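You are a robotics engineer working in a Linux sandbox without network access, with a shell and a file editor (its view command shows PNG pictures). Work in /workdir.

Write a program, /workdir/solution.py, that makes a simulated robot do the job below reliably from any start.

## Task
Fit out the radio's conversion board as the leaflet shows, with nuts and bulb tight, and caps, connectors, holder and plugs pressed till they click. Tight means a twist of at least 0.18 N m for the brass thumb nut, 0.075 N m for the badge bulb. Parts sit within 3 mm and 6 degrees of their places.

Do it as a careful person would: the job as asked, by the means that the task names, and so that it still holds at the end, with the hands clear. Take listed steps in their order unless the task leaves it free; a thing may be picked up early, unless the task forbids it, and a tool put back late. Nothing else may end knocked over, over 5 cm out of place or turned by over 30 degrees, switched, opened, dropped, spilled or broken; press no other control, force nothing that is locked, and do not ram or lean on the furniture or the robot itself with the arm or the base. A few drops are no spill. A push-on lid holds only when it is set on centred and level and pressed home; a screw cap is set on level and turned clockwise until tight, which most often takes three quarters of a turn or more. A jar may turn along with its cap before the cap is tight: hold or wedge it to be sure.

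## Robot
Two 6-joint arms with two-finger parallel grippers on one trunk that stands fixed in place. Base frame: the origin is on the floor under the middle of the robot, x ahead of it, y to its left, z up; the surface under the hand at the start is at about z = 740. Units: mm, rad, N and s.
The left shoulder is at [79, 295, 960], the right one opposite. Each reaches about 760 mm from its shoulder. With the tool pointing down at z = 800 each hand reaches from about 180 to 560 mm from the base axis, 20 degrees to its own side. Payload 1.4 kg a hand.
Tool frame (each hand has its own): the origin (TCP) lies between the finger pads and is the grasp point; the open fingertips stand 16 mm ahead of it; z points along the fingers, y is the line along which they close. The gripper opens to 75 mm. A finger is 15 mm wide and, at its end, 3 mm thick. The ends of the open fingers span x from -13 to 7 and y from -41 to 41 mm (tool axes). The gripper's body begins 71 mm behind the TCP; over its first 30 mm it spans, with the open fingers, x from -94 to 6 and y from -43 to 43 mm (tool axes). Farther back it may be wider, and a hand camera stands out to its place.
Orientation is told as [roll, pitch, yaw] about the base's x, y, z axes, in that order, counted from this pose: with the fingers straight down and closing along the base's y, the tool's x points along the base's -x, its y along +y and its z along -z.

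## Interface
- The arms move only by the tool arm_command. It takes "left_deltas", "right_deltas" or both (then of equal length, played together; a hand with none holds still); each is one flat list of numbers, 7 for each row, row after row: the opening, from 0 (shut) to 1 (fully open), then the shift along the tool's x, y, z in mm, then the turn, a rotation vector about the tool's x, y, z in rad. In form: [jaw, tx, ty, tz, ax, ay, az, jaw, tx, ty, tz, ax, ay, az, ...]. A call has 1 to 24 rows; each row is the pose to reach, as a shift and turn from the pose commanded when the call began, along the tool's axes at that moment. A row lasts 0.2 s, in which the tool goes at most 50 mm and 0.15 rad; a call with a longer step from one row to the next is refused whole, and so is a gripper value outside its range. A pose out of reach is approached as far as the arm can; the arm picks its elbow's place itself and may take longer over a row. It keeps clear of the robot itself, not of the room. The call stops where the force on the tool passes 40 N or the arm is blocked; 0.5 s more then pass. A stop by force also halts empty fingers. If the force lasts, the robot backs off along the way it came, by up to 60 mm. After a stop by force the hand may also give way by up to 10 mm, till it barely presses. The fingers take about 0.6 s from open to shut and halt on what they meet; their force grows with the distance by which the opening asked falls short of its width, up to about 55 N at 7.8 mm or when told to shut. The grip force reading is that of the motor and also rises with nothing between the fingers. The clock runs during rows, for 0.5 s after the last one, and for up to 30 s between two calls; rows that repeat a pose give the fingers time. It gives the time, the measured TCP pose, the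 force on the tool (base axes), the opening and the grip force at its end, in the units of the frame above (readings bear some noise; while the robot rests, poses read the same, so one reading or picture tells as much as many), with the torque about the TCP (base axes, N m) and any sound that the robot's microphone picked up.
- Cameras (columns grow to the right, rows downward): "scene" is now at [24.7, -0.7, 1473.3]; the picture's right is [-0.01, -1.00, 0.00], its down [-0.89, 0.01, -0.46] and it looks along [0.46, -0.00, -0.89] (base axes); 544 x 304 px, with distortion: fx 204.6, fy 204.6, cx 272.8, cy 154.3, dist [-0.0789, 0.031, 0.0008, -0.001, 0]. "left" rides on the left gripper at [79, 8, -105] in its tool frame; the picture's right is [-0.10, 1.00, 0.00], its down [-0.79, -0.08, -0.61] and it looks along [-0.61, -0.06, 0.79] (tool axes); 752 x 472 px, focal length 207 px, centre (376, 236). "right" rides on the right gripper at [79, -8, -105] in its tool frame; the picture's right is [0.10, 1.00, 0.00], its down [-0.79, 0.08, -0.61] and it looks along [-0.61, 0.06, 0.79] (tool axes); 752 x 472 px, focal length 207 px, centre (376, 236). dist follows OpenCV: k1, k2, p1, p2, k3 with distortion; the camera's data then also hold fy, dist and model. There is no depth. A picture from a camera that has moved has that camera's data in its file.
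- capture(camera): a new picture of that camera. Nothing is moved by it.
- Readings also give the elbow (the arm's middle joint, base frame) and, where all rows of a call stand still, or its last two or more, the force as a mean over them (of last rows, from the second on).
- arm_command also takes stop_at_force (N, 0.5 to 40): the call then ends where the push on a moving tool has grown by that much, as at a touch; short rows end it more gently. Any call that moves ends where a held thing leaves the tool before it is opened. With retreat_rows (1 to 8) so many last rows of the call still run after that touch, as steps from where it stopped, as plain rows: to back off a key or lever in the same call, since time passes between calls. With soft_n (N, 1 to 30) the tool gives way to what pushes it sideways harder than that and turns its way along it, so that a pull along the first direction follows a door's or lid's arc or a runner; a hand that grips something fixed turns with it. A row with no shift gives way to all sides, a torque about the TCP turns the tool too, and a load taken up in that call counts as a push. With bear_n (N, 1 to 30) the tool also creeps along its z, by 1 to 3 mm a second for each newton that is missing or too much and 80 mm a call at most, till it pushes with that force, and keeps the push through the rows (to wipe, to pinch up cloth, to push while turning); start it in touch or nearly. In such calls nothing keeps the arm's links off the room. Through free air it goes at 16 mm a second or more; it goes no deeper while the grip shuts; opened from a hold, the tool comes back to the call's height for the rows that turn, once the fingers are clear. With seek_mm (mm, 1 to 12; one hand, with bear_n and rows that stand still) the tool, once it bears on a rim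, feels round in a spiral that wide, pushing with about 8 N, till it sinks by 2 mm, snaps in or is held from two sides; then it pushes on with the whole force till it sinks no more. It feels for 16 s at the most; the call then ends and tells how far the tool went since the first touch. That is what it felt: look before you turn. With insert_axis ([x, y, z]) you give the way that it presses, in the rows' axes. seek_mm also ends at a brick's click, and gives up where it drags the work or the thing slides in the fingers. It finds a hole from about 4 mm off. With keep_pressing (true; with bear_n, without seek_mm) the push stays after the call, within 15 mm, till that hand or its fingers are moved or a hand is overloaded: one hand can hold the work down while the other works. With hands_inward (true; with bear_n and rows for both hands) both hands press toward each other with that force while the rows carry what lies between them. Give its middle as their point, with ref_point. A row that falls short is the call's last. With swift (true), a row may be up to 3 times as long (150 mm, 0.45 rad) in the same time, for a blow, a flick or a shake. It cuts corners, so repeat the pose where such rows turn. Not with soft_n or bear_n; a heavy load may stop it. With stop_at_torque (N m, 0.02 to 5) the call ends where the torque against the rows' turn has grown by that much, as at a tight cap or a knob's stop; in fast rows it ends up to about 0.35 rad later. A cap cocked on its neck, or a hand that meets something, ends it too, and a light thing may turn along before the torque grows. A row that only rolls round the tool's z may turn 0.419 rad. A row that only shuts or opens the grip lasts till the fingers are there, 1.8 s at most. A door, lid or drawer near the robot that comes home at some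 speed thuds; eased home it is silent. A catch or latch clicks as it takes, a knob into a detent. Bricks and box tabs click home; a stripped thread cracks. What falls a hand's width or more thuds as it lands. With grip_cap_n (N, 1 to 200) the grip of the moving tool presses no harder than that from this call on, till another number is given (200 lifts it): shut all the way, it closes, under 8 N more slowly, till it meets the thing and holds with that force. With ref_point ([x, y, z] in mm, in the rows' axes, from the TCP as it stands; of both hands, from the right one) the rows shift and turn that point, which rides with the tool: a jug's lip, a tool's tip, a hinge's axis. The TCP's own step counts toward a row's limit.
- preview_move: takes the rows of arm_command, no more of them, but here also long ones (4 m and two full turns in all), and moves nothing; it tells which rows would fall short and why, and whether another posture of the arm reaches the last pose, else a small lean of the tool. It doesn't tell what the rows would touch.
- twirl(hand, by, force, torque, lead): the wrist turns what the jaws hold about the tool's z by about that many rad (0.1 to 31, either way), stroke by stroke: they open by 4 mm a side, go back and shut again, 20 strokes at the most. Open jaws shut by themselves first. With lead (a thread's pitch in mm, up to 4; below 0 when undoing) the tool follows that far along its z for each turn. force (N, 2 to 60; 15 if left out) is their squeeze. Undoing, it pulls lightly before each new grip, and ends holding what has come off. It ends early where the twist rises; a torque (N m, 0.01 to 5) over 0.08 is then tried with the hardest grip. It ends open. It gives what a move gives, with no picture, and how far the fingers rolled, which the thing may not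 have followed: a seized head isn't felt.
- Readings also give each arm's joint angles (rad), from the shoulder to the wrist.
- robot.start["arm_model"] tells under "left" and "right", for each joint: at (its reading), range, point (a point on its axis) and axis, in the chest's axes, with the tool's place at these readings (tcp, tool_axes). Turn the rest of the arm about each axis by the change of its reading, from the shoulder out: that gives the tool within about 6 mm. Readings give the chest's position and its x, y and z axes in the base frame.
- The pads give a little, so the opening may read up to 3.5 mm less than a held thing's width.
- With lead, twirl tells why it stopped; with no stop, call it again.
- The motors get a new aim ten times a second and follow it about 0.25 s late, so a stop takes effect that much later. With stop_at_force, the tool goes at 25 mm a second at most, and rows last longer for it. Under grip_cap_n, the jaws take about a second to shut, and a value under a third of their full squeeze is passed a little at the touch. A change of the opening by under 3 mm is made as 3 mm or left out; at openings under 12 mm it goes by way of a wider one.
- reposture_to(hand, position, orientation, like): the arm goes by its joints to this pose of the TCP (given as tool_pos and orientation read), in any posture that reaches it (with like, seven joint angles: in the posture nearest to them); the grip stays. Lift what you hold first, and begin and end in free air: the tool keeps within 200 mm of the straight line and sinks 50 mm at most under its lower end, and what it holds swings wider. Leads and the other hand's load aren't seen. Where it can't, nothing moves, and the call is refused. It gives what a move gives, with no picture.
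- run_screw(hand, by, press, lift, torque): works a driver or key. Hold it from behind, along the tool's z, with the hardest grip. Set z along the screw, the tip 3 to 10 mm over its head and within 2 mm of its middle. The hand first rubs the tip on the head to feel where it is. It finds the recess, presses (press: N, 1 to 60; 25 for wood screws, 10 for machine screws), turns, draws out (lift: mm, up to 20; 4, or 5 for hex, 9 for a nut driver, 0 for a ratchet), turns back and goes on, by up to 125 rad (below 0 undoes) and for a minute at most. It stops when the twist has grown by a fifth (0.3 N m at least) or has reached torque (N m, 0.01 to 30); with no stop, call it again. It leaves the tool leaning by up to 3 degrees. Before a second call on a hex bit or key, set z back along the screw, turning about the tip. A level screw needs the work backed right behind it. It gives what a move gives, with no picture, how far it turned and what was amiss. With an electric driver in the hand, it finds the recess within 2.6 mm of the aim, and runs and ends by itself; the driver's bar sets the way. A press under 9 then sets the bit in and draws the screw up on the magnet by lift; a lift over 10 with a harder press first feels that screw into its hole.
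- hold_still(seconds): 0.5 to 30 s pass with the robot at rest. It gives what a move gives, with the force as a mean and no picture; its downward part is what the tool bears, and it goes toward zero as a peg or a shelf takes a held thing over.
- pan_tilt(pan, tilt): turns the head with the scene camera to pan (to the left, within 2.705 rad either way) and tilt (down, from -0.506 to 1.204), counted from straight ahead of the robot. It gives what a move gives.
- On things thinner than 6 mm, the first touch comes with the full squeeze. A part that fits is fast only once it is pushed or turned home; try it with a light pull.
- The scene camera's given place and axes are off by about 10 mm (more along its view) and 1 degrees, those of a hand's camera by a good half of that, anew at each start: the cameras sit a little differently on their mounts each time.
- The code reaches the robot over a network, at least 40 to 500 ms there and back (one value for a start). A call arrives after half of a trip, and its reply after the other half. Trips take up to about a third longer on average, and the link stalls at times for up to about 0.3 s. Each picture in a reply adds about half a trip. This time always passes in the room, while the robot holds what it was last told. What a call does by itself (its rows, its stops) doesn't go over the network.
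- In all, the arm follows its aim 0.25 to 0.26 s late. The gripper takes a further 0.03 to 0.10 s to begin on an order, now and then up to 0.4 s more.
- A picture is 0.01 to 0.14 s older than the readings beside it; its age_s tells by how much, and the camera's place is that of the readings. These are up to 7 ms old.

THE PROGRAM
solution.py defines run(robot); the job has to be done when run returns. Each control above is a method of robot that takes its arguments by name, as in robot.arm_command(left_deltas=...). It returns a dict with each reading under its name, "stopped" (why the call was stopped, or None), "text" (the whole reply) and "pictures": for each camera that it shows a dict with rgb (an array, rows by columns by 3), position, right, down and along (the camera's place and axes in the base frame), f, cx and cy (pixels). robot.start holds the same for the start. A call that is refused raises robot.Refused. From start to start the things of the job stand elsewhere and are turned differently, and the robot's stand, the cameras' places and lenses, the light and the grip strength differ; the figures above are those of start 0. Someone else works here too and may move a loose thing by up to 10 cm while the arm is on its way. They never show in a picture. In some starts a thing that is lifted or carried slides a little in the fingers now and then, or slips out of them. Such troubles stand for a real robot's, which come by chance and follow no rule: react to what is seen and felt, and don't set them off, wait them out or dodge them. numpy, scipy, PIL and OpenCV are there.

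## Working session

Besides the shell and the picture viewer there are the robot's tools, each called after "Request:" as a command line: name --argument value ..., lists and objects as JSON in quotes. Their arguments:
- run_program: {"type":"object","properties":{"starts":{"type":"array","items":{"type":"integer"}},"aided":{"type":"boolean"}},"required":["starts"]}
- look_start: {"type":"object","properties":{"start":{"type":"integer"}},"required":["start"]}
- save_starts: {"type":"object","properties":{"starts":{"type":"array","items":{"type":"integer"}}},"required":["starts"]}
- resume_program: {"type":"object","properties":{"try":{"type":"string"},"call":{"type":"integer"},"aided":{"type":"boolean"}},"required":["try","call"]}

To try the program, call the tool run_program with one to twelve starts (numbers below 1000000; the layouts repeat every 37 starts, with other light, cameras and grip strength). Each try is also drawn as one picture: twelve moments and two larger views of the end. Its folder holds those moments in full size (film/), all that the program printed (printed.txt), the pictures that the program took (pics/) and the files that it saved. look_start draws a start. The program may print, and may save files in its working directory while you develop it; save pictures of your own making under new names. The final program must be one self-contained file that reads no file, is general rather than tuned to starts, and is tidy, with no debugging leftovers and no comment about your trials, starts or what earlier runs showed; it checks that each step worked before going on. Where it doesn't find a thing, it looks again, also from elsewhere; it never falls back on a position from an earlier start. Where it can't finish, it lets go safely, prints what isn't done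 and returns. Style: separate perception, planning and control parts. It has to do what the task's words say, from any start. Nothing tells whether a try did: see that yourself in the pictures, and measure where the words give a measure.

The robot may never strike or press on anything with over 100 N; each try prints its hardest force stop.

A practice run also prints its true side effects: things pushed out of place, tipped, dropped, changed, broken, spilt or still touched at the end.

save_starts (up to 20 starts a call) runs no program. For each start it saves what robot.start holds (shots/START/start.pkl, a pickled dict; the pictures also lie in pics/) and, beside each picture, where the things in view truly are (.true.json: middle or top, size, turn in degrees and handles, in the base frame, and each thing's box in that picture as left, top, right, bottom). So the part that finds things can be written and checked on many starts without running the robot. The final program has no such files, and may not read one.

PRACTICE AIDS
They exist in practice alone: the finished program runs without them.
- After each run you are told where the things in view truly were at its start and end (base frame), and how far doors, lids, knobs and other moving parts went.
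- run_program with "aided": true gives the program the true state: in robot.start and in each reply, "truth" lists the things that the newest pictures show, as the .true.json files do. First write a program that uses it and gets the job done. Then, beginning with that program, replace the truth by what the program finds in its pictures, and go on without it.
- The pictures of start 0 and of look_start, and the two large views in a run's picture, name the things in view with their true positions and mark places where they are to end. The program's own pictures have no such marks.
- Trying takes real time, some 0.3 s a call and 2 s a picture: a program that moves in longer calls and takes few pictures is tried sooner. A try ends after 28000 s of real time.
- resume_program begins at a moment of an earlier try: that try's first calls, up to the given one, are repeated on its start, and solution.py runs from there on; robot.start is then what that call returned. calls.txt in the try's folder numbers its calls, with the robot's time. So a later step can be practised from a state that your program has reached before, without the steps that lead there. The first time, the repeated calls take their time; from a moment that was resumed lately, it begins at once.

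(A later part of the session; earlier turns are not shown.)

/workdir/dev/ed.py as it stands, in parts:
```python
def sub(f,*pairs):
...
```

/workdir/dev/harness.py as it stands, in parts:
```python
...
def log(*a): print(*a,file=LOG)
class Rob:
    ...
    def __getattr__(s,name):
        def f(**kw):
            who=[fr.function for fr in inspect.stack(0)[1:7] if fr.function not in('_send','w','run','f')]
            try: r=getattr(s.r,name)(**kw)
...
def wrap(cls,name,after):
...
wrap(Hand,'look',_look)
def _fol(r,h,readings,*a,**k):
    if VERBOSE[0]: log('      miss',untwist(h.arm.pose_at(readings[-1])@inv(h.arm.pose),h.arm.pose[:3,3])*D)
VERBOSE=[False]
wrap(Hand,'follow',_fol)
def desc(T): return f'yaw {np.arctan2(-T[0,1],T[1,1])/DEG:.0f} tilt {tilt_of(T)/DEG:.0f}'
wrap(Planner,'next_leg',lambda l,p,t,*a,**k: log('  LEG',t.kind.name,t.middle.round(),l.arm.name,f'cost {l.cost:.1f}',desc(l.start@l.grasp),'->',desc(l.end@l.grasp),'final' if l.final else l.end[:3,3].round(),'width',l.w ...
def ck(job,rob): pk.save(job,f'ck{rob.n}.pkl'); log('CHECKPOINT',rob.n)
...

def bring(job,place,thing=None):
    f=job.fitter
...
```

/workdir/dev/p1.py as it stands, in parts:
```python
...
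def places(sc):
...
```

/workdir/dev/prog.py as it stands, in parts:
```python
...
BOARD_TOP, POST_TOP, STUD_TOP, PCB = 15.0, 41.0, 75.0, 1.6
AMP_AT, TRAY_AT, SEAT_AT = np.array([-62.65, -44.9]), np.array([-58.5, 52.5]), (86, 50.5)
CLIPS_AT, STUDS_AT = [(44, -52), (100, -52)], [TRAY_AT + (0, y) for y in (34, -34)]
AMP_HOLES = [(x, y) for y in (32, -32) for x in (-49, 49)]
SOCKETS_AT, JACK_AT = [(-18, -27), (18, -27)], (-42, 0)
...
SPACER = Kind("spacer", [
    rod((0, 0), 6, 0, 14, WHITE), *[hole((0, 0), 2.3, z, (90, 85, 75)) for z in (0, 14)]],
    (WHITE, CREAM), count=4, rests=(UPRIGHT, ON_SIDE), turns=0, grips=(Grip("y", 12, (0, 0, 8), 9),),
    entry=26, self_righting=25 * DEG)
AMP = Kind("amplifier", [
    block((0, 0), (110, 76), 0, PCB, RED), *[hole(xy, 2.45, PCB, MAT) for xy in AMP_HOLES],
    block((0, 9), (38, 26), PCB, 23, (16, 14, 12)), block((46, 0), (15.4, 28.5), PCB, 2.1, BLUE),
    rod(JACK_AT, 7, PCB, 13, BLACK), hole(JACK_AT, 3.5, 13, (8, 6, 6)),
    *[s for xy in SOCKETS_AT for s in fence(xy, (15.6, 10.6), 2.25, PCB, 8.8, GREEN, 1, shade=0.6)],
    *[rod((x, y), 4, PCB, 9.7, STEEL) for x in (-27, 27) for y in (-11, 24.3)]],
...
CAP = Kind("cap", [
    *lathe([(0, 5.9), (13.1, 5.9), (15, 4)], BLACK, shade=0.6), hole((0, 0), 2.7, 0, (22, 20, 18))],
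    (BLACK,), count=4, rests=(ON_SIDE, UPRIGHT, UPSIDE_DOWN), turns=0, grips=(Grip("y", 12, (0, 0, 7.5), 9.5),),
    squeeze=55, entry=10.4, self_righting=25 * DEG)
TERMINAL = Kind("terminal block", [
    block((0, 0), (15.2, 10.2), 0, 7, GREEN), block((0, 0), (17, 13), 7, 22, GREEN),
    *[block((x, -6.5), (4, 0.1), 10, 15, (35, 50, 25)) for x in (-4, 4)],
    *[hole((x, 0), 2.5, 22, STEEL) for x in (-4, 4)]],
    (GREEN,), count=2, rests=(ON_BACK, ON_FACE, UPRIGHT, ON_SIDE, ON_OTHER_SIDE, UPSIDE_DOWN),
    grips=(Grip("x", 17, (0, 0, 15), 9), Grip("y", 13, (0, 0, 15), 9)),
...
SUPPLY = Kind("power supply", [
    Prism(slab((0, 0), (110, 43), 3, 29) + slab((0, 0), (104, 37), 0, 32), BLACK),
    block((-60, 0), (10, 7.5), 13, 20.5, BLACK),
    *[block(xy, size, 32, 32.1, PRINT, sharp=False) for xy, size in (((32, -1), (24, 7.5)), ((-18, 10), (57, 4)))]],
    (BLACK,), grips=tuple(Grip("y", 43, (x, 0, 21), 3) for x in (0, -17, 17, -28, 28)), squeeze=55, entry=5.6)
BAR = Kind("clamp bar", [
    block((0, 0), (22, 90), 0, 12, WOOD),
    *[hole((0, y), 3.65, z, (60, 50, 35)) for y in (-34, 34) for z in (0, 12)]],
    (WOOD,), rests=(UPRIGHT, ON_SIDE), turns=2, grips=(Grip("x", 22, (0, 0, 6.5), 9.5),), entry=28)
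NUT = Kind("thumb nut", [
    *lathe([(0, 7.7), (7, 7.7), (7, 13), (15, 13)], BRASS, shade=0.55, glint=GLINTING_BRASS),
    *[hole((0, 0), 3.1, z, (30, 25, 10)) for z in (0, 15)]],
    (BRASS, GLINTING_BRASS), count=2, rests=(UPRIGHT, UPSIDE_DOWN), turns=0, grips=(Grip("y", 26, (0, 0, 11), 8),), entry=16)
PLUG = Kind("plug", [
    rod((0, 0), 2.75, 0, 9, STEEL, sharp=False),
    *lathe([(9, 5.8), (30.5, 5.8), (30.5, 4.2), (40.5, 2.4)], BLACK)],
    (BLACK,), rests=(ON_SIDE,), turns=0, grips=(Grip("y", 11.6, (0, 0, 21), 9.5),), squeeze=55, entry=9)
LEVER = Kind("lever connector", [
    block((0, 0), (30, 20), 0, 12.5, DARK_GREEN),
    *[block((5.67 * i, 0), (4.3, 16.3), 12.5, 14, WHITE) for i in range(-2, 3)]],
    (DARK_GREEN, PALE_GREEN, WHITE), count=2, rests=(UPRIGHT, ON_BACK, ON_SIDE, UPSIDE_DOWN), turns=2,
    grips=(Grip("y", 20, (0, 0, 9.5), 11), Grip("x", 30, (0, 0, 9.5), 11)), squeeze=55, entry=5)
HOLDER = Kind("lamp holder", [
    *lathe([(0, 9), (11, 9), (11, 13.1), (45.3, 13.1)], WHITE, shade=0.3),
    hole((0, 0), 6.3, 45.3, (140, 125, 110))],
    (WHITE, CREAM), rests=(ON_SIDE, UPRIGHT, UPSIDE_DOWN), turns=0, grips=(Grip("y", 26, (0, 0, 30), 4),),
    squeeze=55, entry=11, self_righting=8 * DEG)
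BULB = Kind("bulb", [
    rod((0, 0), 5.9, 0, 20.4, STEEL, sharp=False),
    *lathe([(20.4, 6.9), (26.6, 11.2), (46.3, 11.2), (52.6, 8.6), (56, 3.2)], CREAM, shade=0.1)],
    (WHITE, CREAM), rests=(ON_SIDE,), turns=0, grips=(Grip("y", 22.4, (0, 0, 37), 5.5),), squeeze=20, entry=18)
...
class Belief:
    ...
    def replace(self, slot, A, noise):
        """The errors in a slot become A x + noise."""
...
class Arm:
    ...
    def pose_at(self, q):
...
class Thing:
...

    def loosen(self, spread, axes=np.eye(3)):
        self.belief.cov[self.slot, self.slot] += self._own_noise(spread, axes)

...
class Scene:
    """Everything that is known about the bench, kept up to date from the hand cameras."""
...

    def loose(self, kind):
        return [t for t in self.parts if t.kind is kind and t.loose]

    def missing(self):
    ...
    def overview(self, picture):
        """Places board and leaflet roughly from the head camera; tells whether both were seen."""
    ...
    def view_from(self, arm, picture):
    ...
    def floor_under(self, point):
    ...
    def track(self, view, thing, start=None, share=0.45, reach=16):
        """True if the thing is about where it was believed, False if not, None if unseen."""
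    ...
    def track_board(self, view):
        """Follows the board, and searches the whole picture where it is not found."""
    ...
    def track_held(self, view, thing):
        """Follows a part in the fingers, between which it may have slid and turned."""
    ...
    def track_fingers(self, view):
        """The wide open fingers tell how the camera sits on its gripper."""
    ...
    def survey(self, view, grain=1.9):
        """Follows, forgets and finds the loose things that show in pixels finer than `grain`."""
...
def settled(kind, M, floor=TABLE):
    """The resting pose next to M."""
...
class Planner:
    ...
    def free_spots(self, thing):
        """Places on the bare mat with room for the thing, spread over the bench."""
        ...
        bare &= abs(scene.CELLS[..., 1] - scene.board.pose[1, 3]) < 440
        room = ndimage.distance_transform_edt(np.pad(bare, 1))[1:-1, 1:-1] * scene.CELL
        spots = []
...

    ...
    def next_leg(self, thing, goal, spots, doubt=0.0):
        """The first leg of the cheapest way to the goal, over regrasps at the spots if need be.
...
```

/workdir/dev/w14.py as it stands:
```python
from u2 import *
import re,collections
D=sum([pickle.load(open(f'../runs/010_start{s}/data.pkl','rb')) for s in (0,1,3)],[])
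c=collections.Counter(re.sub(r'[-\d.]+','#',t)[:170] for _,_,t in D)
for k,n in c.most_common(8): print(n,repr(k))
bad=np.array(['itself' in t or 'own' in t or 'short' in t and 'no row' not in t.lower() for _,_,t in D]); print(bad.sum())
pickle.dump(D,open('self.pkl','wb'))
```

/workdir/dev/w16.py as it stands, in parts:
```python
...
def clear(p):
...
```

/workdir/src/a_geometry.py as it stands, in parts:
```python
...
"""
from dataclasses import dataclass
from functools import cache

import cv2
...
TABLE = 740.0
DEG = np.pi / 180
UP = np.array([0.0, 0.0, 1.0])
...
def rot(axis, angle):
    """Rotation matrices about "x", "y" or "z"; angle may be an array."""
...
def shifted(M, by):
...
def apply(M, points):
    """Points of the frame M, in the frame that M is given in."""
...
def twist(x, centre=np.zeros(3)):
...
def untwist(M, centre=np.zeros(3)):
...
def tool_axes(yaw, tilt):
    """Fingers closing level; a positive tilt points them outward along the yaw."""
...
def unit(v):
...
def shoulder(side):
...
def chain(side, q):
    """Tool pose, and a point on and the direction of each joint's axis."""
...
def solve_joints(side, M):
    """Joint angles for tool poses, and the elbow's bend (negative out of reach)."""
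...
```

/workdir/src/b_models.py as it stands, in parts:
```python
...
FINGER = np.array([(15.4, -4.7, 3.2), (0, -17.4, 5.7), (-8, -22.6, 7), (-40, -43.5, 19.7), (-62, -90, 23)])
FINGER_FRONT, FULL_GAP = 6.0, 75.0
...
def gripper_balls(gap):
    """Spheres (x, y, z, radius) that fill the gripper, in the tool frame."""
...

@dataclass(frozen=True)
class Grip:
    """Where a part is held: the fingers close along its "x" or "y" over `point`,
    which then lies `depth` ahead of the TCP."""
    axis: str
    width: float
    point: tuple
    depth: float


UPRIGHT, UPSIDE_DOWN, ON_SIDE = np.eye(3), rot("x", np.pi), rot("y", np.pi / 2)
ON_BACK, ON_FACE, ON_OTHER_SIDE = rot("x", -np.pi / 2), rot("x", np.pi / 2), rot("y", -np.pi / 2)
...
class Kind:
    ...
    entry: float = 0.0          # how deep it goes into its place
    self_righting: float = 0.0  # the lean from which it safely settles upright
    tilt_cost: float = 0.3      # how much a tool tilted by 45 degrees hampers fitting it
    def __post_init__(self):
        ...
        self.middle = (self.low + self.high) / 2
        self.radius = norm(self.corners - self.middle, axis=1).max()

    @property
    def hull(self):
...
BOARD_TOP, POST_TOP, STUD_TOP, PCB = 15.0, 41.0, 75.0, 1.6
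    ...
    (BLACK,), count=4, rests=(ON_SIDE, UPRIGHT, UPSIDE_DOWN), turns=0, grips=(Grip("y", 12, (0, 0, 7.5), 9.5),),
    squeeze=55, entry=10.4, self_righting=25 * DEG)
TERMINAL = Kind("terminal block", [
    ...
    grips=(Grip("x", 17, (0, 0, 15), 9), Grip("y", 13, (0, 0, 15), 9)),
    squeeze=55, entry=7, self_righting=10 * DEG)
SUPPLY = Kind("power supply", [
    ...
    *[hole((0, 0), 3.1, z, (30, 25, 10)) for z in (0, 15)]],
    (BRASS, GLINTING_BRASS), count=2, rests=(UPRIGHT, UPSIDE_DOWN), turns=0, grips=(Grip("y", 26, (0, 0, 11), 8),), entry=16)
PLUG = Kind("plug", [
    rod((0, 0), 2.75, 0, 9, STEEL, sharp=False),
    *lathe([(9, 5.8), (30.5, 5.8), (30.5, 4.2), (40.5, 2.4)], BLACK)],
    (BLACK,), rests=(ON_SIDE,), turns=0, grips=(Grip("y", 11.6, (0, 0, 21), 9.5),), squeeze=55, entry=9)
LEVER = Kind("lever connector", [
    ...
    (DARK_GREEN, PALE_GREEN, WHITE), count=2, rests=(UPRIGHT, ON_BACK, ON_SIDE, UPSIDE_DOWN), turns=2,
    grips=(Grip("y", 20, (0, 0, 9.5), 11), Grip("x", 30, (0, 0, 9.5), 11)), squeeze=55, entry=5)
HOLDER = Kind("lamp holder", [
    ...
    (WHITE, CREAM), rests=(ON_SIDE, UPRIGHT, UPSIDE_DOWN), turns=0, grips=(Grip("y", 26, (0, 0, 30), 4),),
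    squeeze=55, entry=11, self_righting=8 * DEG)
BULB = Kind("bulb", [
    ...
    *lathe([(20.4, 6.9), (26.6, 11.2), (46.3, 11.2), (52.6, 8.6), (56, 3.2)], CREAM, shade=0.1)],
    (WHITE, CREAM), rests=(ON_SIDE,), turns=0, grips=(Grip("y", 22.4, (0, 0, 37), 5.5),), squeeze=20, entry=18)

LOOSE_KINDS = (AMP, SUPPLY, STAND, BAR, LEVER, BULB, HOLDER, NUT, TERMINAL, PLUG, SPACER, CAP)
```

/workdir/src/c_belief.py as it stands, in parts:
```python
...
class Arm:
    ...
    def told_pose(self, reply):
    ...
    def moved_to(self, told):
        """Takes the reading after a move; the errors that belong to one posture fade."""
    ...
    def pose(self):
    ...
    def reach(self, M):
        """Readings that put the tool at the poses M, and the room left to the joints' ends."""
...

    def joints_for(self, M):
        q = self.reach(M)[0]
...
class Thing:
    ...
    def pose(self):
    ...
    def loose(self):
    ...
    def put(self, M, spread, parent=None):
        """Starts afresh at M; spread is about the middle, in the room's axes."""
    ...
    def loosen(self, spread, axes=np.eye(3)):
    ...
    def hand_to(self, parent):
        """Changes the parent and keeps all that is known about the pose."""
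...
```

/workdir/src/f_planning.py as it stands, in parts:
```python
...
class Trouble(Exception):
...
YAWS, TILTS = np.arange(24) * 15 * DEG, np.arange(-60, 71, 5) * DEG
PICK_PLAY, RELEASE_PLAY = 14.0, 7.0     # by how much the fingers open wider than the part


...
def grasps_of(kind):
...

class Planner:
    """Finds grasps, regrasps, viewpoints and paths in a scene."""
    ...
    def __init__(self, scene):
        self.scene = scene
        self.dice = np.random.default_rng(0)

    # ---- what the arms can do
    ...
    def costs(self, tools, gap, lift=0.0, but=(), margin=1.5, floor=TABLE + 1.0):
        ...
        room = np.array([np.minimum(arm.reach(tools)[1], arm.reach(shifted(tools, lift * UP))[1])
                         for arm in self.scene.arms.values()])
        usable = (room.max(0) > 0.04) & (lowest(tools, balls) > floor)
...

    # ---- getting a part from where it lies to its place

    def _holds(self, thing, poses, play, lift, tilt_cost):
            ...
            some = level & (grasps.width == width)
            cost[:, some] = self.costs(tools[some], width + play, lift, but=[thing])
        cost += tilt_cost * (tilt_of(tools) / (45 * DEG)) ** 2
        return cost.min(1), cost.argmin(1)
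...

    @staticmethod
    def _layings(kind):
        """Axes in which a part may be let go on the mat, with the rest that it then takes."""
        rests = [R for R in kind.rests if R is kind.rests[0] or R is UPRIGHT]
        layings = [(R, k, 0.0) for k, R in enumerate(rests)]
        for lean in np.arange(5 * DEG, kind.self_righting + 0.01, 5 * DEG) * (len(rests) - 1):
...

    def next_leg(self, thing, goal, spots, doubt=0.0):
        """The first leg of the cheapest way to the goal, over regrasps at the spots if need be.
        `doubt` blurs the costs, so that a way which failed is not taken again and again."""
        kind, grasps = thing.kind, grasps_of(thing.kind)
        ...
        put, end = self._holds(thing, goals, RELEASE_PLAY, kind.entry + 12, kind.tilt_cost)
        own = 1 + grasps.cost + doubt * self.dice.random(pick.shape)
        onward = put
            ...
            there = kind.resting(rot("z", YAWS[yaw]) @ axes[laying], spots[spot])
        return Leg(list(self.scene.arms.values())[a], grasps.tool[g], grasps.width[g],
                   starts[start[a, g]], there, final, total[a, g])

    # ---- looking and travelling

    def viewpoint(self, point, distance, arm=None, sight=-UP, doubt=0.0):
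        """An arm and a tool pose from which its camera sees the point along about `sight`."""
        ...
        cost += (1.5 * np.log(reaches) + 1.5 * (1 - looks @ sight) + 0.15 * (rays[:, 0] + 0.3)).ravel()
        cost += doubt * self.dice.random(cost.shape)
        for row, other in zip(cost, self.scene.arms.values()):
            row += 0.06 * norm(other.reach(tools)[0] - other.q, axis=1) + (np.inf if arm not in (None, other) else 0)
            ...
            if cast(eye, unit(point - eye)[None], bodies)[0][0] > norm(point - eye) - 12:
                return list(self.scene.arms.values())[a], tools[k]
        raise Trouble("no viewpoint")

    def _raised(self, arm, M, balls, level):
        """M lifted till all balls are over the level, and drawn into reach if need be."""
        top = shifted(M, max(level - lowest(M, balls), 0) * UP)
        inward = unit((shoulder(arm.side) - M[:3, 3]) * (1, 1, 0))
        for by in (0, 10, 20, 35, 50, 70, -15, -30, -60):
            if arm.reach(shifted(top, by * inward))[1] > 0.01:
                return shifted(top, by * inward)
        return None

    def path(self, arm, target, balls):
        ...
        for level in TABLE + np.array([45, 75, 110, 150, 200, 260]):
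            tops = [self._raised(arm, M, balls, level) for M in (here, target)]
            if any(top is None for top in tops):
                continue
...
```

```bash
cd /workdir
cat dev/ed.py; cat > src/g_control.py <<'EOF'
# ======================================================================================
# Control: one hand
# ======================================================================================

class Hand:
    """Drives one arm so that its true tool, not its command, goes where it is sent."""
    STIFFNESS = np.array([370, 370, 370, 16, 16, 16]) * 1e3     # of the joints, N mm / rad
    ROW_SHIFT, ROW_TURN, ROWS = 42.0, 0.125, 22

    def __init__(self, robot, scene, arm):
        self.robot, self.scene, self.arm = robot, scene, arm
        self.aim, self.jaw, self.parked = self.told, 1.0, False
        self.held, self.leg = None, None
        self.force, self.moment, self.clicks = np.zeros(3), np.zeros(3), 0

    @property
    def told(self):
        return chain(self.arm.side, self.arm.q)[0]

    @property
    def balls(self):
        own = gripper_balls(max(self.arm.gap, self.jaw * FULL_GAP))
        if self.held is None:
            return own
        points = apply(self.held.local, self.held.kind.hull)
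        return np.vstack([own, np.c_[points, np.zeros(len(points))]])

    @property
    def parking(self):
        return pose(tool_axes(0.7 * self.arm.side, 0), (270, 480 * self.arm.side, 1000))

    def grips(self, width):
        return self.jaw == 0 and width - 4.5 < self.arm.gap < width + 1.5

    def _listen(self, reply):
        self.clicks += bool(re.search(r"heard:.*(snap|click)", reply["text"]))
        return reply

    def look(self):
        name = self.arm.name
        return self.scene.view_from(self.arm, self._listen(self.robot.capture(camera=name))["pictures"][name])

    def _send(self, aims, **options):
        """One call, a row for each aim. Tells whether a torque that was waited for ended it."""
        arm, rows = self.arm, []
        for aim in aims:
            rows += [self.jaw, *untwist(inv(self.aim) @ aim)]
        try:
            reply = self._listen(self.robot.arm_command(**{arm.name + "_deltas": list(map(float, rows))}, **options))
        except self.robot.Refused as refusal:
            raise Trouble(f"move refused: {refusal}")
        arm.moved_to(arm.told_pose(reply))
        arm.gap, self.parked = reply[arm.name + "_finger_gap"], False
        self.force = np.array(reply.get(arm.name + "_mean force", reply[arm.name + "_force"]))
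        self.moment = np.array(reply[arm.name + "_moment"])
        self.aim = self.told if reply["stopped"] else aims[-1]
        if reply["stopped"] and "torque grew" not in reply["stopped"]:
            raise Trouble(f"move stopped: {reply['stopped']}")
        return bool(reply["stopped"])

    def follow(self, readings, pace=1.0, trust=0.6, **options):
        """Runs through joint readings, easing in and out. The share `trust` of what the
        tool then falls short is made up for in all later moves."""
        readings = np.array([solve_joints(self.arm.side, self.aim)[0], *readings])
        tools = np.array([chain(self.arm.side, q)[0] for q in readings])
        steps = np.array([untwist(D) for D in inv(tools[:-1]) @ tools[1:]])
        rows = np.maximum(norm(steps[:, :3], axis=1) / self.ROW_SHIFT, norm(steps[:, 3:], axis=1) / self.ROW_TURN)
        along = np.r_[0, np.cumsum(np.maximum(rows, abs(np.diff(readings, axis=0)).max(1) / 0.2) + 1e-6)] / pace
        speeds = np.ones(int(along[-1] + 2.3) if along[-1] > 0.3 else 1)
        speeds[[0, -1]] = 0.5, 0.2
        at = np.cumsum(speeds) / speeds.sum() * along[-1]
        route = np.array([np.interp(at, along, joint) for joint in readings.T]).T
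        for part in np.array_split(route, (len(route) - 1) // self.ROWS + 1):
            if self._send([chain(self.arm.side, q)[0] for q in part], **options):
                return True
        self.aim = self.aim @ twist(trust * untwist(inv(self.aim) @ self.told))
        return False

    def trace(self, tools, pace, trust=0.0, **options):
        return self.follow([self.arm.joints_for(M) for M in tools], pace, trust, **options)

    def glide(self, target, pace=0.5, trust=0.6):
        """Takes the tool straight to the target."""
        self.trace(line(self.arm.pose, target), pace, trust)

    def rise(self, height, pace=0.4):
        """Lifts the tool, as straight as the arm's reach allows."""
        self.glide(self.arm.within_reach(shifted(self.arm.pose, height * UP)), pace)

    def settle(self, target, point=(0, 0, 0), tolerance=1.1):
        """Comes down on the target, and hops till a point of the tool frame is within the
        tolerance. Always arriving from above keeps the joints' friction the same."""
        for _ in range(4):
            miss = apply(target, point) - apply(self.arm.pose, point)
            if norm(miss * (1, 1, 0.7)) < tolerance:
                break
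            self.trace([shifted(target, 5 * UP), target], 0.12, 0.6)

    def press(self, point, limit=31.0):
        """Pushes down at a point of the tool frame, harder and harder, till a click is heard."""
        q, clicks = self.arm.q, self.clicks
        tool, points, axes = chain(self.arm.side, q)
        give = (np.cross(apply(tool, point) - points, -UP) * axes).sum(1) / self.STIFFNESS
        for push in np.arange(8, 50, 4):
            self._send([chain(self.arm.side, q + f * give)[0] for f in (push - 2, push, push, push)])
            if self.clicks > clicks or self.force[2] > limit:
                break
        self._send([chain(self.arm.side, q + f * give)[0] for f in np.arange(push - 4, -1, -4)])
        return self.clicks > clicks

    def open(self, gap):
        self.jaw = min(gap / FULL_GAP, 1.0)
        self._send([self.aim], grip_cap_n=200)

    def close(self, force):
        self.jaw = 0.0
        self._send([self.aim] * 2, grip_cap_n=force)


EOF
cat > src/h_skills.py <<'EOF'
# ======================================================================================
# Control: handling parts
# ======================================================================================

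class Fitter:
    """Looks, picks, lays, sets in, presses and screws with either hand."""

    def __init__(self, robot):
        self.robot, self.scene = robot, Scene(robot.start)
        self.planner = Planner(self.scene)
        self.hands = {arm: Hand(robot, self.scene, arm) for arm in self.scene.arms.values()}
        self.finger_views = dict.fromkeys(self.hands, 0)

    # ---- travelling and looking

    def park(self, hand):
        if not hand.parked:
            hand.jaw = 1.0
            hand.follow(self.planner.path(hand.arm, hand.parking, hand.balls))
            hand.parked = True

    def travel(self, hand, target):
        for other in self.hands.values():
            if other is not hand:
                self.park(other)
        hand.follow(self.planner.path(hand.arm, target, hand.balls))

    def come_over(self, hand, target):
        """Goes to target(), a pose on the board, after a look from above the board's fittings."""
        for _ in range(3):
            meant = target()
            self.travel(hand, self.planner.raised(hand.arm, meant, hand.balls, TABLE + STUD_TOP + 10))
            view = hand.look()
            seen = self.scene.track_board(view)
            if hand.held:
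                self.scene.track_held(view, hand.held)
            if seen is False:
                raise Trouble("the board is not where it was")
            if norm(target()[:3, 3] - meant[:3, 3]) < 8:
                return hand.glide(target(), 0.4)
        raise Trouble("the board does not keep still")

    def observe(self, point, distance, arm=None, sight=-UP):
        arm, tool = self.planner.viewpoint(point, distance, arm, sight)
        hand = self.hands[arm]
        hand.jaw = 1.0
        self.travel(hand, tool)
        view = hand.look()
        if self.finger_views[arm] < 4:
            self.finger_views[arm] += bool(self.scene.track_fingers(view))
        return view

    def find_board(self):
        for hand in self.hands.values():
            hand.follow([hand.arm.reach(hand.parking)[0]])
            hand.parked = True
        for pan, tilt in ((0, 1.0), (0.15, 0.85), (-0.15, 1.15)):
            self.robot.pan_tilt(pan=pan, tilt=tilt)
            if self.scene.overview(self.robot.capture(camera="scene")["pictures"]["scene"]):
                return
        raise Trouble("the board is not to be seen")

    def _outlooks(self, arm):
        return self.scene.board.pose[:3, 3] + np.array(
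            [(-130, 100, 0), (-90, 280, 0), (80, 280, 0), (-60, 400, 0)]) * (1, arm.side, 1)

    def explore(self):
        """Looks over the board and the whole mat with both hands."""
        scene = self.scene
        for arm in self.hands:
            for attempt in range(5):
                sight = unit(np.array([0.35, 0.5 * arm.side * (-1) ** attempt, -1]))
                if scene.track_board(self.observe(scene.board.middle, 270, arm, sight)) and attempt:
                    break
            for point in self._outlooks(arm):
                scene.survey(self.observe(point, 270, arm))

    def search(self, kind, near):
        """Looks from `near` outward till a loose thing of the kind is found."""
        around = near * (1, 1, 0) + TABLE * UP + np.array([(0, 0, 0), (-70, 0, 0), (40, 70, 0), (40, -70, 0)])
        farther = np.vstack([*map(self._outlooks, self.hands), self.scene.board.pose[:3, 3]])
        for point in [*around, *sorted(farther, key=lambda p: norm(p - near))]:
            with suppress(Trouble):
                self.scene.survey(self.observe(point, 180 if norm(point - near) < 100 else 250))
            if self.scene.loose(kind):
                return
        raise Trouble(f"no {kind.name} is to be found")

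    def inspect(self, thing):
        """Takes a close look from above, to be sure which way round a small part lies."""
        for distance in (100, 85):
            if thing.known and thing.grain > 0.62:
                self.scene.survey(self.observe(thing.middle, distance), 1.0)
        if not thing.known:
            raise Trouble(f"the {thing.kind.name} is not where it was")

    # ---- taking and leaving

    def pick(self, thing, leg):
        scene, hand, kind = self.scene, self.hands[leg.arm], thing.kind

        def grasp():
            return aligned(kind, squared(thing), leg.start) @ leg.grasp

        hand.jaw = (leg.width + PICK_PLAY) / FULL_GAP
        self.travel(hand, shifted(grasp(), 30 * UP))
        view = hand.look()
        scene.track_board(view)
        if not scene.track(view, thing):
            thing.known = False
            scene.survey(view)
            raise Trouble(f"the {kind.name} is not where it was")
        hand.glide(shifted(grasp(), 16 * UP))
        hand.glide(shifted(grasp(), 0.5 * UP), 0.25)
        scene.track(hand.look(), thing)
        hand.settle(grasp(), tolerance=1.4)
        hand.close(kind.squeeze)
        leg.start = aligned(kind, squared(thing), leg.start)
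        thing.hand_to(hand.arm)
        hand.held, hand.leg = thing, leg
        self._centre_in_fingers(hand)
        hand.rise(25)
        if not hand.grips(leg.width):
            raise Trouble(f"the {kind.name} is not held right")
        scene.track_held(hand.look(), thing)
        return hand

    @staticmethod
    def _centre_in_fingers(hand):
        thing, tool = hand.held, hand.arm.pose
        thing.loosen([0.4, 3, 0.4, 5 * DEG, 1 * DEG, 5 * DEG], tool[:3, :3])
        thing.constrain(tool @ inv(hand.leg.grasp), [99, 0.1, 99, 0.4 * DEG, 99, 0.4 * DEG], tool[:3, :3], hand.arm)

    @staticmethod
    def let_go(hand, host=None):
        hand.held.hand_to(host)
        hand.held = None
        hand.open(hand.arm.gap + RELEASE_PLAY + 1.5)
        hand.rise(30)

    def lay(self, hand, where):
        """Sets the held part down at a pose on the mat, and sees how it comes to rest."""
        scene, thing = self.scene, hand.held

        def tool(height):
            level = where @ hand.leg.grasp
            part = level @ thing.local
            M = shifted(level, apply(where, thing.kind.middle) - apply(part, thing.kind.middle))
            under = min(apply(M @ thing.local, thing.kind.corners)[:, 2].min(), lowest(M, gripper_balls(hand.arm.gap)))
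            return shifted(M, (height + scene.floor_under(M[:3, 3]) - under) * UP)

        self.travel(hand, tool(20))
        view = hand.look()
        scene.track_board(view)
        scene.track_held(view, thing)
        hand.glide(tool(4), 0.25)
        hand.glide(tool(0.3), 0.1)
        self.let_go(hand)
        thing.put(settled(thing.kind, thing.pose, scene.floor_under(thing.middle)),
                  [3, 3, 0.2, 0.6 * DEG, 0.6 * DEG, 6 * DEG])
        view = hand.look()
        if not scene.track(view, thing):
            thing.known = False
            scene.survey(view)

    def recover(self):
        """Gets both hands empty and clear, whatever went wrong."""
        for hand in self.hands.values():
            thing = hand.held
            if thing and hand.arm.gap > 4:
                with suppress(Trouble):
                    hand.rise(thing.kind.entry + 8, 0.2)
                    self.lay(hand, hand.leg.start)
            if thing:
                hand.held = None
                thing.hand_to(None)
                thing.known = False
            if not hand.parked:
                with suppress(Trouble):
                    hand.open(max(hand.arm.gap + RELEASE_PLAY, 20))
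                    hand.glide(self.planner.raised(hand.arm, hand.arm.pose, hand.balls, TABLE + 50), 0.3)

    # ---- fitting

    def set_in(self, hand, place):
        """Lowers the held part into its place and lets go; tells whether it clicked. Where it
        lands on the rim, it is lifted and tried again where the opening most likely is."""
        thing, kind, search = hand.held, place.kind, RimSearch(place.kind.capture)

        def tool(height):
            return shifted(aligned(kind, place.pose, hand.leg.end), np.r_[search.aim, height]) @ inv(thing.local)

        def offset():
            return thing.pose[:3, 3] - place.pose[:3, 3]

        self.come_over(hand, lambda: tool(kind.entry + 12))
        self._sight(hand, place)
        for _ in range(12):
            if not self.planner.can_take(hand.arm, tool(kind.stop), hand.leg.width, thing):
                raise Trouble(f"the {kind.name} cannot be set in as it is held")
            hand.glide(tool(kind.entry + 3), 0.15)
            self._sight(hand, place)
            hand.settle(tool(kind.entry + 3), thing.local[:3, 3])
            clicks, probe = hand.clicks, max(kind.entry - 8, kind.stop - 3)
            hand.glide(tool(probe), 0.12, 0)
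            if offset()[2] < kind.entry - min(5, 0.4 * kind.entry):
                if probe > kind.stop - 1:
                    hand.glide(tool(kind.stop - 1.5), 0.15, 0)
                if kind.clicks and hand.clicks == clicks:
                    hand.press(thing.local[:3, 3])
                self._sight(hand, place)
                if hand.clicks > clicks or offset()[2] < kind.stop + 2.5:
                    place.part = thing
                    self.let_go(hand, place.host)
                    return hand.clicks > clicks
            search.missed(offset()[:2])
            hand.glide(shifted(hand.arm.pose, (kind.entry + 7 - offset()[2]) * UP), 0.2, 0)
        raise Trouble(f"the {kind.name} does not go in")

    def _sight(self, hand, place):
        """Sees where the held part and its place are."""
        scene, view = self.scene, hand.look()
        seen = scene.track_board(view)
        if place.host is not scene.board:
            seen = scene.track(view, place.host) or seen
        if seen is False:
            raise Trouble("the board is not where it was")
        if not hand.grips(hand.leg.width):
            raise Trouble(f"the {place.kind.name} has slipped")
        scene.track_held(view, hand.held)

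    def press_home(self, place):
        """Presses a part that stands in its place with the shut fingertips; True on a click."""
        thing = place.part
        arm, poke, point = self.planner.poke(thing, place.pose)
        hand = self.hands[arm]

        def tool(height):
            return shifted(place.pose @ poke, (thing.pose[2, 3] - place.pose[2, 3] + height) * UP)

        self.travel(hand, tool(30))
        hand.close(20)
        self.come_over(hand, lambda: tool(12))
        self.scene.track(hand.look(), thing)
        hand.settle(tool(4), point)
        clicks = hand.clicks
        hand.glide(tool(-2), 0.1, 0)
        clicked = hand.clicks > clicks or hand.press(point)
        hand.rise(25)
        return clicked

    def screw(self, place, turns):
        """Turns a part clockwise, stroke by stroke; True if it is tight within so many turns."""
        scene, thing, thread = self.scene, place.part, place.kind.thread
        arm, stroke, width = self.planner.stroke(thing, place.pose)
        hand, sweep = self.hands[arm], (len(stroke) - 1) * STROKE_STEP / (2 * np.pi)

        def tools(height=0.0):
            return shifted(place.pose @ stroke, (max(thread.start - place.turns * thread.pitch, 0) + height) * UP)

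        hand.jaw = (width + STROKE_PLAY) / FULL_GAP
        self.come_over(hand, lambda: tools(20)[0])
        goal, stops = place.turns + turns, 0
        for n in count():
            if n % 4 == 0:
                scene.track_board(hand.look())
                hand.glide(tools(3 if n else 8)[0], 0.2)
                hand.settle(tools()[0], tolerance=1.4)
            hand.close(thread.squeeze)
            if not hand.grips(width):
                raise Trouble(f"the {thing.kind.name} is not between the fingers")
            stopped = hand.trace(tools(-0.7)[1:], 0.4 if stops else 1.0, stop_at_torque=thread.stop)
            reached = int(norm(tools()[:, :3, :3] - arm.pose[:3, :3], axis=(1, 2)).argmin())
            place.turns += sweep * reached / (len(stroke) - 1)
            stops = stops + 1 if stopped else 0
            hand.open(width + STROKE_PLAY)
            tight = stops >= 2 and reached <= 2 or stops >= 4
            if tight or place.turns >= goal and not stops:
                hand.rise(25)
                return tight
            hand.trace(tools()[reached::-1], 1.1)


EOF
python - <<'EOF'
import sys; sys.path.insert(0,'dev')
from ed import sub
sub('src/a_geometry.py',("from dataclasses import dataclass\nfrom functools import cache\n","import re\nfrom contextlib import suppress\nfrom dataclasses import dataclass\nfrom functools import cache\nfrom itertools import count\n"))
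sub('src/b_models.py',
("UPRIGHT, UPSIDE_DOWN, ON_SIDE =",'''@dataclass(frozen=True)
class Thread:
    """A thread that takes hold `start` above the seat; `stop` is the torque at which to stop."""
    pitch: float
    start: float
    squeeze: float
    stop: float


UPRIGHT, UPSIDE_DOWN, ON_SIDE ='''),
("    self_righting: float = 0.0 ","""    capture: float = 2.0        # from how far aside it still slides in
    clicks: bool = False
    thread: Thread = None
    self_righting: float = 0.0 """),
("        self.radius = norm(self.corners - self.middle, axis=1).max()\n","        self.radius = norm(self.corners - self.middle, axis=1).max()\n        self.stop = self.thread.start if self.thread else 0.0   # how far over its seat it rests\n"),
("squeeze=55, entry=10.4,","squeeze=55, entry=10.4, clicks=True,"),
("squeeze=55, entry=7,","squeeze=55, entry=7, capture=1.5, clicks=True,"),
("grips=(Grip(\"y\", 26, (0, 0, 11), 8),), entry=16)","grips=(Grip(\"y\", 26, (0, 0, 11), 8),),\n    entry=16, thread=Thread(1.0, 5.5, 50, 0.4))"),
("9.5),), squeeze=55, entry=9)","9.5),),\n    squeeze=55, entry=9, capture=1.5, clicks=True)"),
("grips=(Grip(\"y\", 20, (0, 0, 9.5), 11), Grip(\"x\", 30, (0, 0, 9.5), 11)), squeeze=55, entry=5)","grips=(Grip(\"y\", 20, (0, 0, 10.5), 11), Grip(\"x\", 30, (0, 0, 10.5), 11)),\n    squeeze=55, entry=5, capture=1.5, clicks=True)"),
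("squeeze=55, entry=11,","squeeze=55, entry=11, clicks=True,"),
("squeeze=20, entry=18)","squeeze=20,\n    entry=18, thread=Thread(2.0, 5.0, 20, 0.2))"),
)
sub('src/c_belief.py',("    def joints_for(self, M):",'''    def within_reach(self, M):
        """M, or the pose next to it on the same level that the arm can take."""
        inward = unit((shoulder(self.side) - M[:3, 3]) * (1, 1, 0))
        poses = shifted(M, np.outer((0, 10, 20, 35, 50, 70, -15, -30, -60), inward))
        return poses[np.minimum(self.reach(poses)[1], 0.01).argmax()]

    def joints_for(self, M):'''))
sub('src/f_planning.py',
("PICK_PLAY, RELEASE_PLAY = 14.0, 7.0     # by how much the fingers open wider than the part\n",
 "PICK_PLAY, RELEASE_PLAY, STROKE_PLAY = 14.0, 7.0, 10.0  # how much wider than the part the fingers open\nSTROKE_STEP = 7.5 * DEG\n"),
("class Planner:",'''class RimSearch:
    """Where an opening lies from where it was seen, given the spots at which it was missed."""
    SPOTS = np.mgrid[-5:5.1:0.5, -5:5.1:0.5].reshape(2, -1).T

    def __init__(self, capture):
        self.capture, self.aim = capture, np.zeros(2)
        self.odds = np.exp(-0.5 * (norm(self.SPOTS, axis=1) / 1.4) ** 2)

    def _catches(self, at):
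        return np.exp(-(norm(self.SPOTS - at, axis=-1) / self.capture) ** 3)

    def missed(self, at):
        self.odds *= 1 - 0.85 * self._catches(at)
        self.aim = self.SPOTS[(self._catches(self.SPOTS[:, None]) @ self.odds).argmax()]


class Planner:'''),
("        self.dice = np.random.default_rng(0)\n","        self.dice, self.doubt = np.random.default_rng(0), 0.0\n\n    def _blur(self, shape):\n        \"\"\"Noise for costs, so that a way which has failed is not taken again and again.\"\"\"\n        return self.doubt * self.dice.random(shape)\n"),
("    # ---- getting a part from",'''    def can_take(self, arm, tool, width, thing):
        """Whether the arm reaches a pose with the thing, and its fingers have room there."""
        return arm.reach(tool)[1] > -0.01 and self.clearance(tool[None], gripper_balls(width), [thing])[0] > -2

    # ---- getting a part from'''),
("            cost[:, some] = self.costs(tools[some], width + play, lift, but=[thing])\n",
 "            cost[:, some] = np.maximum(*[self.costs(tools[some], width + p, lift, [thing]) for p in (0, play)])\n"),
('''spots, doubt=0.0):
        """The first leg of the cheapest way to the goal, over regrasps at the spots if need be.
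        `doubt` blurs the costs, so that a way which failed is not taken again and again."""''','''spots):
        """The first leg of the cheapest way to the goal, over regrasps at the spots if need be."""'''),
("doubt * self.dice.random(pick.shape)","self._blur(pick.shape)"),
("    # ---- looking and travelling\n",'''    # ---- working on a part that is in its place

    def stroke(self, thing, seat):
        """An arm, the tool's poses in the seat's frame for one clockwise stroke, and the width."""
        grasps = grasps_of(thing.kind)
        tilts = tilt_of(grasps.tool)
        some = np.flatnonzero((abs(tilts) < 61 * DEG) & (grasps.tool[:, 1, 1] > 0.9))
        tools = pose(rot("z", -np.arange(0, 2 * np.pi - 0.01, STROKE_STEP)))[:, None] @ grasps.tool[some]
        width = grasps.width[0]
        cost = np.maximum(*[self.costs(seat @ tools.reshape(-1, 4, 4), width + play, 12, [thing])
                            for play in (0, STROKE_PLAY)]).reshape((2,) + tools.shape[:2])
        own = grasps.cost[some] + 0.5 * tilts[some] ** 2 + self._blur((2, 1, len(some)))
        best = np.inf, None
        for steps in (18, 15, 12, 9, 7, 5, 3, 2):
            total = sum(np.roll(cost, -k, 1) for k in range(steps + 1)) / (steps + 1) + own + 8 / steps
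            a, first, g = np.unravel_index(total.argmin(), total.shape)
            if total[a, first, g] < best[0]:
                best = total[a, first, g], (self.arms[a], np.roll(tools[:, g], -first, 0)[:steps + 1], width)
        if best[1] is None:
            raise Trouble(f"no way to turn the {thing.kind.name}")
        return best[1]

    def poke(self, thing, seat):
        """An arm, the tool's pose in the seat's frame with its shut fingers on top of the part,
        and the point of the tool that touches."""
        R = tool_axes(YAWS[:, None], TILTS).reshape(-1, 3, 3)
        tips = np.array([(FINGER_FRONT, 0, FINGER[0, 0]), (FINGER[0, 1], 0, FINGER[0, 0])])
        points = np.exp(-(R[:, 2] @ tips.T)) @ tips / np.exp(-(R[:, 2] @ tips.T)).sum(1, keepdims=True)
        tools = pose(R, thing.kind.high[2] * UP - (R @ points[..., None])[..., 0])
        cost = self.costs(seat @ tools, 0, 30, [thing]) + tilt_of(R) ** 2 + self._blur((2, len(R)))
        a, k = np.unravel_index(cost.argmin(), cost.shape)
        if np.isinf(cost[a, k]):
            raise Trouble(f"no way to press on the {thing.kind.name}")
        return self.arms[a], tools[k], points[k]

    # ---- looking and travelling
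'''),
("        self.scene = scene\n","        self.scene, self.arms = scene, list(scene.arms.values())\n"),
("for arm in self.scene.arms.values()])","for arm in self.arms])"),
("Leg(list(self.scene.arms.values())[a],","Leg(self.arms[a],"),
("sight=-UP, doubt=0.0):","sight=-UP):"),
("cost += doubt * self.dice.random(cost.shape)","cost += self._blur(cost.shape)"),
("zip(cost, self.scene.arms.values())","zip(cost, self.arms)"),
("return list(self.scene.arms.values())[a], tools[k]","return self.arms[a], tools[k]"),
('''    def _raised(self, arm, M, balls, level):
        """M lifted till all balls are over the level, and drawn into reach if need be."""
        top = shifted(M, max(level - lowest(M, balls), 0) * UP)
        inward = unit((shoulder(arm.side) - M[:3, 3]) * (1, 1, 0))
        for by in (0, 10, 20, 35, 50, 70, -15, -30, -60):
            if arm.reach(shifted(top, by * inward))[1] > 0.01:
                return shifted(top, by * inward)
        return None
''','''    @staticmethod
    def raised(arm, M, balls, level):
        """M lifted till all balls are over the level, and drawn into reach if need be."""
        return arm.within_reach(shifted(M, max(level - lowest(M, balls), 0) * UP))
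'''),
('''self._raised(arm, M, balls, level) for M in (here, target)]
            if any(top is None for top in tops):''','''self.raised(arm, M, balls, level) for M in (here, target)]
            if arm.reach(np.array(tops))[1].min() < 0:'''),
)
EOF
```

```text
def sub(f,*pairs):
    f='/workdir/'+f; s=open(f).read()
    for a,b in pairs:
        assert s.count(a)>=1,(f,a); s=s.replace(a,b)
    open(f,'w').write(s)
```

```bash
cd /workdir && cat > src/i_job.py <<'EOF'
# ======================================================================================
# The job
# ======================================================================================

@dataclass(eq=False)
class Place:
    """Where the leaflet wants a part: on the board, or on the part in another place."""
    kind: Kind
    on: object
    at: tuple
    part: Thing = None
    turns: float = 0.0      # how far the part has been screwed in
    fast: bool = False      # clicked home or screwed tight

    @property
    def host(self):
        return self.on.part if isinstance(self.on, Place) else self.on

    @property
    def pose(self):
        return self.host.pose @ pose(p=self.at)

    @property
    def height(self):
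        """How far over its seat the part should stand by now."""
        thread = self.kind.thread
        return max(thread.start - self.turns * thread.pitch, 0) if thread else 0.0

    @property
    def done(self):
        return self.part is not None and (self.fast or not (self.kind.clicks or self.kind.thread))


def leaflet_steps(board):
    amp, holder = Place(AMP, board, (*AMP_AT, BOARD_TOP + 14)), Place(HOLDER, board, (*SEAT_AT, 16))
    posts = [AMP_AT + xy for xy in AMP_HOLES]
    return [*[Place(SPACER, board, (*xy, BOARD_TOP)) for xy in posts], amp,
            *[Place(CAP, board, (*xy, BOARD_TOP + 14 + PCB)) for xy in posts],
            *[Place(TERMINAL, amp, (*xy, PCB)) for xy in SOCKETS_AT],
            Place(SUPPLY, board, (*TRAY_AT, BOARD_TOP)), Place(BAR, board, (*TRAY_AT, BOARD_TOP + 32)),
            *[Place(NUT, board, (*xy, BOARD_TOP + 44)) for xy in STUDS_AT],
            Place(PLUG, amp, (*JACK_AT, 4)),
            *[Place(LEVER, board, (*xy, BOARD_TOP)) for xy in CLIPS_AT],
            holder, Place(BULB, holder, (0, 0, 27))]


class Job:
    """Works through the leaflet."""
    TRIES = 8

    def __init__(self, robot):
        self.fitter = Fitter(robot)
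        self.scene, self.planner = self.fitter.scene, self.fitter.planner
        self.places = leaflet_steps(self.scene.board)

    def attempt(self, action, *args):
        """Does a step; after trouble, gets the hands clear and tries it another way."""
        for n in range(self.TRIES):
            self.planner.doubt = 0.15 * n
            try:
                return action(*args)
            except Trouble:
                self.fitter.recover()
                if n == self.TRIES - 1:
                    raise

    def choose(self, place):
        """A loose part for the place; it is looked for if none is known."""
        kind, scene = place.kind, self.scene
        if not scene.loose(kind):
            lost = [t.middle for t in scene.parts if t.kind is kind and not t.known]
            self.fitter.search(kind, scene.cord_end if kind is PLUG else [*lost, place.pose[:3, 3]][0])
        return min(scene.loose(kind),
                   key=lambda t: norm(t.middle - place.pose[:3, 3]) / 1000 + 2 * self.planner.blur(()))

    def fetch(self, place):
        """Gives a hand that holds a part as the place needs it."""
        thing = self.choose(place)
        for _ in range(5):
            if thing.kind in (CAP, TERMINAL):
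                self.fitter.inspect(thing)
            leg = self.planner.next_leg(thing, place.pose, self.planner.free_spots(thing))
            hand = self.fitter.pick(thing, leg)
            if leg.final:
                return hand
            self.fitter.lay(hand, leg.end)
            if not thing.loose:
                thing = self.choose(place)
        raise Trouble(f"the {place.kind.name} cannot be turned the right way")

    def confirm(self, place):
        """Checks by sight that the part stands in its place."""
        thing, kind, scene = place.part, place.kind, self.scene
        for view in self.fitter.views_of(thing):
            scene.track_board(view)
            seat = shifted(aligned(kind, place.pose, thing.pose), place.height * UP)
            thing.put(seat, [1, 1, 2, DEG, DEG, DEG], place.host)
            seen = scene.track(view, thing, share=0.4)
            if seen and abs(thing.middle - apply(seat, kind.middle)).max() < 2.8 or place.fast:
                return
        place.part, place.turns = None, 0.0
        thing.forget()
        raise Trouble(f"the {kind.name} is not in its place")

    def fit(self, place):
        if place.part is None:
            place.fast = self.fitter.set_in(self.fetch(place), place)
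        self.confirm(place)
        if place.kind.clicks and not place.fast:
            place.fast = self.fitter.press_home(place)
            if not place.fast:
                raise Trouble(f"the {place.kind.name} does not click")

    def run_down(self, place):
        """Screws a nut down to just over the bar, which would tip if it were clamped at one end."""
        thread = place.kind.thread
        self.fitter.screw(place, (thread.start - 1.3) / thread.pitch - place.turns)

    def tighten(self, place):
        thread = place.kind.thread
        place.fast = self.fitter.screw(place, thread.start / thread.pitch + 3)
        if not place.fast:
            raise Trouble(f"the {place.kind.name} does not get tight")

    def steps(self):
        nuts = [p for p in self.places if p.kind is NUT]
        for place in self.places:
            yield self.fit, place
            if place is nuts[0]:
                yield self.run_down, place
            elif place.kind.thread:
                yield self.tighten, place
            if place is nuts[1]:
                yield from ((self.tighten, nut) for nut in nuts)

    def run(self):
        try:
            self.attempt(self.fitter.find_board)
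            self.attempt(self.fitter.explore)
            for action, place in self.steps():
                self.attempt(action, place)
        except Trouble as trouble:
            print(f"Stopped: {trouble}.")
        for hand in self.fitter.hands.values():
            with suppress(Trouble):
                self.fitter.park(hand)
        left = [place.kind.name for place in self.places if not place.done]
        print(f"Not done: {', '.join(left)}." if left else "The board is fitted out.")


def run(robot):
    Job(robot).run()
EOF
python - <<'EOF'
import sys; sys.path.insert(0,'dev')
from ed import sub
sub('src/f_planning.py',("_blur(","blur("),
("        room = ndimage.distance","        if thing.kind is PLUG:\n            bare &= norm(points - scene.cord_end, axis=-1) < 210\n        room = ndimage.distance"))
sub('src/c_belief.py',("    def loosen(self",'''    def forget(self):
        self.hand_to(None)
        self.known = False

    def loosen(self'''))
sub('src/e_scene.py',("    def loose(self, kind):",'''    @property
    def cord_end(self):
        """Where the cord leaves the power supply once that is in its tray."""
        return apply(self.board.pose, (TRAY_AT[0] - 65, TRAY_AT[1], BOARD_TOP + 17))

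    def loose(self, kind):'''))
sub('src/h_skills.py',
("""                hand.held = None
                thing.hand_to(None)
                thing.known = False
""","""                hand.held = None
                thing.forget()
"""),
("""            thing = hand.held
            if thing and hand.arm.gap > 4:
                with suppress(Trouble):
                    hand.rise(thing.kind.entry + 8, 0.2)
                    self.lay(hand, hand.leg.start)
            if thing:
                hand.held = None
                thing.forget()
""","""            if hand.held and hand.arm.gap > 4:
                with suppress(Trouble):
                    hand.rise(hand.held.kind.entry + 8, 0.2)
                    self.lay(hand, hand.leg.start)
            if hand.held:
                hand.held.forget()
                hand.held = None
"""),
("(max(thread.start - place.turns * thread.pitch, 0) + height)","(place.height + height)"),
("""        if place.host is not scene.board:
            seen = scene.track(view, place.host) or seen
""","""        for thing in scene.things:
            if thing.parent is scene.board and (thing.kind is AMP or thing is place.host):
                thing.loosen([0.15, 0.15, 0, 0, 0, 0.1 * DEG])
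                seen = scene.track(view, thing) or seen
"""),
("    def find_board(self):",'''    def views_of(self, thing):
        """Pictures of a thing: first from where a hand is, then from two sides."""
        hand = min(self.hands.values(), key=lambda h: norm(h.arm.pose[:3, 3] - thing.middle))
        yield hand.look()
        for side in (1, -1):
            yield self.observe(thing.middle, 110 + 1.5 * thing.kind.radius, sight=unit(np.array([0.3, 0.5 * side, -1])))

    def find_board(self):'''))
EOF
python - <<'EOF'
s=open('/workdir/dev/harness.py').read()
s=s[:s.index('def bring(job')]
s=s.replace("""def _fol(r,h,readings,*a,**k):
    if VERBOSE[0]: log('      miss',untwist(h.arm.pose_at(readings[-1])@inv(h.arm.pose),h.arm.pose[:3,3])*D)
VERBOSE=[False]
wrap(Hand,'follow',_fol)
""","")
s=s.replace("('_send','w','run','f')","('_send','w','run','f','follow','trace','attempt','_listen','act')").replace("inspect.stack(0)[1:7]","inspect.stack(0)[1:11]")
s+='''
CUR=[None]
def where(place,th): return untwist(inv(aligned(th.kind,place.pose,th.pose))@th.pose)*D
def _wh(r,h,*a,**k):
    p=CUR[0]
    if p is not None and h.held is not None and h.held.kind is p.kind and norm(h.held.pose[:3,3]-p.pose[:3,3])<45: log('      at',where(p,h.held))
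wrap(Hand,'_send',_wh)
wrap(Fitter,'_sight',lambda r,f,h,p: log('      seen',where(p,h.held),'slid',untwist(h.held.local@h.leg.grasp,h.held.local[:3,3])*D))
wrap(RimSearch,'missed',lambda r,s,at: (log('   MISSED',at,'next',s.aim),STAT.append('m')))
wrap(Job,'confirm',lambda r,j,p: log('   RESTS',where(p,p.part)))
wrap(Planner,'stroke',lambda r,*a: log('  STROKE',r[0].name,len(r[1]),desc(a[2]@r[1][0])))
wrap(Fitter,'screw',lambda r,f,p,n: (log('   SCREWED',r,round(p.turns,2)),STAT.append(f'{p.turns:.2f}')))
wrap(Fitter,'press_home',lambda r,f,p: (log('   POKED',r),STAT.append(f'poke{r:d}')))
wrap(Fitter,'lay',lambda *a: STAT.append('l'))
wrap(Fitter,'search',lambda *a: STAT.append('s'))
STAT=[]; SUM=open('sum.txt','w',buffering=1)
_att=Job.attempt
def attempt(job,action,*args):
    rob=job.fitter.robot; p=args[0] if args else None; CUR[0]=p; name=action.__name__+(f' {job.places.index(p)} {p.kind.name}' if p else ''); n0=rob.n; STAT.clear()
    log('STEP',name)
    def act(*a):
        try: return action(*a)
        except Trouble as t: log('   TROUBLE',t); STAT.append(f'[{rob.n}: {str(t)[:70]}]'); raise
    try: return _att(job,act,*args)
    finally:
        print(name,n0,*STAT,file=SUM); ck(job,rob)
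Job.attempt=attempt
def start(): return int(os.getcwd().split('start')[-1])
def do(job,which,first=True):
    try:
        if first: job.attempt(job.fitter.find_board); job.attempt(job.fitter.explore); log('missing',[k.name for k in job.scene.missing()])
        for action,p in job.steps():
            if job.places.index(p) in which and not (p.done and not p.kind.thread): job.attempt(action,p)
    except Trouble as t: print('stopped',t)
    for h in job.fitter.hands.values(): job.fitter.park(h)
    print('cpu',round(time.process_time()),file=SUM)
'''
open('/workdir/dev/harness.py','w').write(s)
EOF
cat > solution.py <<'EOF'
import sys; sys.path.insert(0,'/workdir/dev')
from harness import *
def run(robot):
    do(Job(Rob(robot)),[(0,1,2,3,4,5,9,10,11,15),(11,12,13,14),(16,17,18,19)][start()//37])
EOF
./build.sh; cd dev; python -c "import prog"; python -m pyflakes prog.py 2>&1 | head
```

```text
python3.13: No module named pyflakes
```

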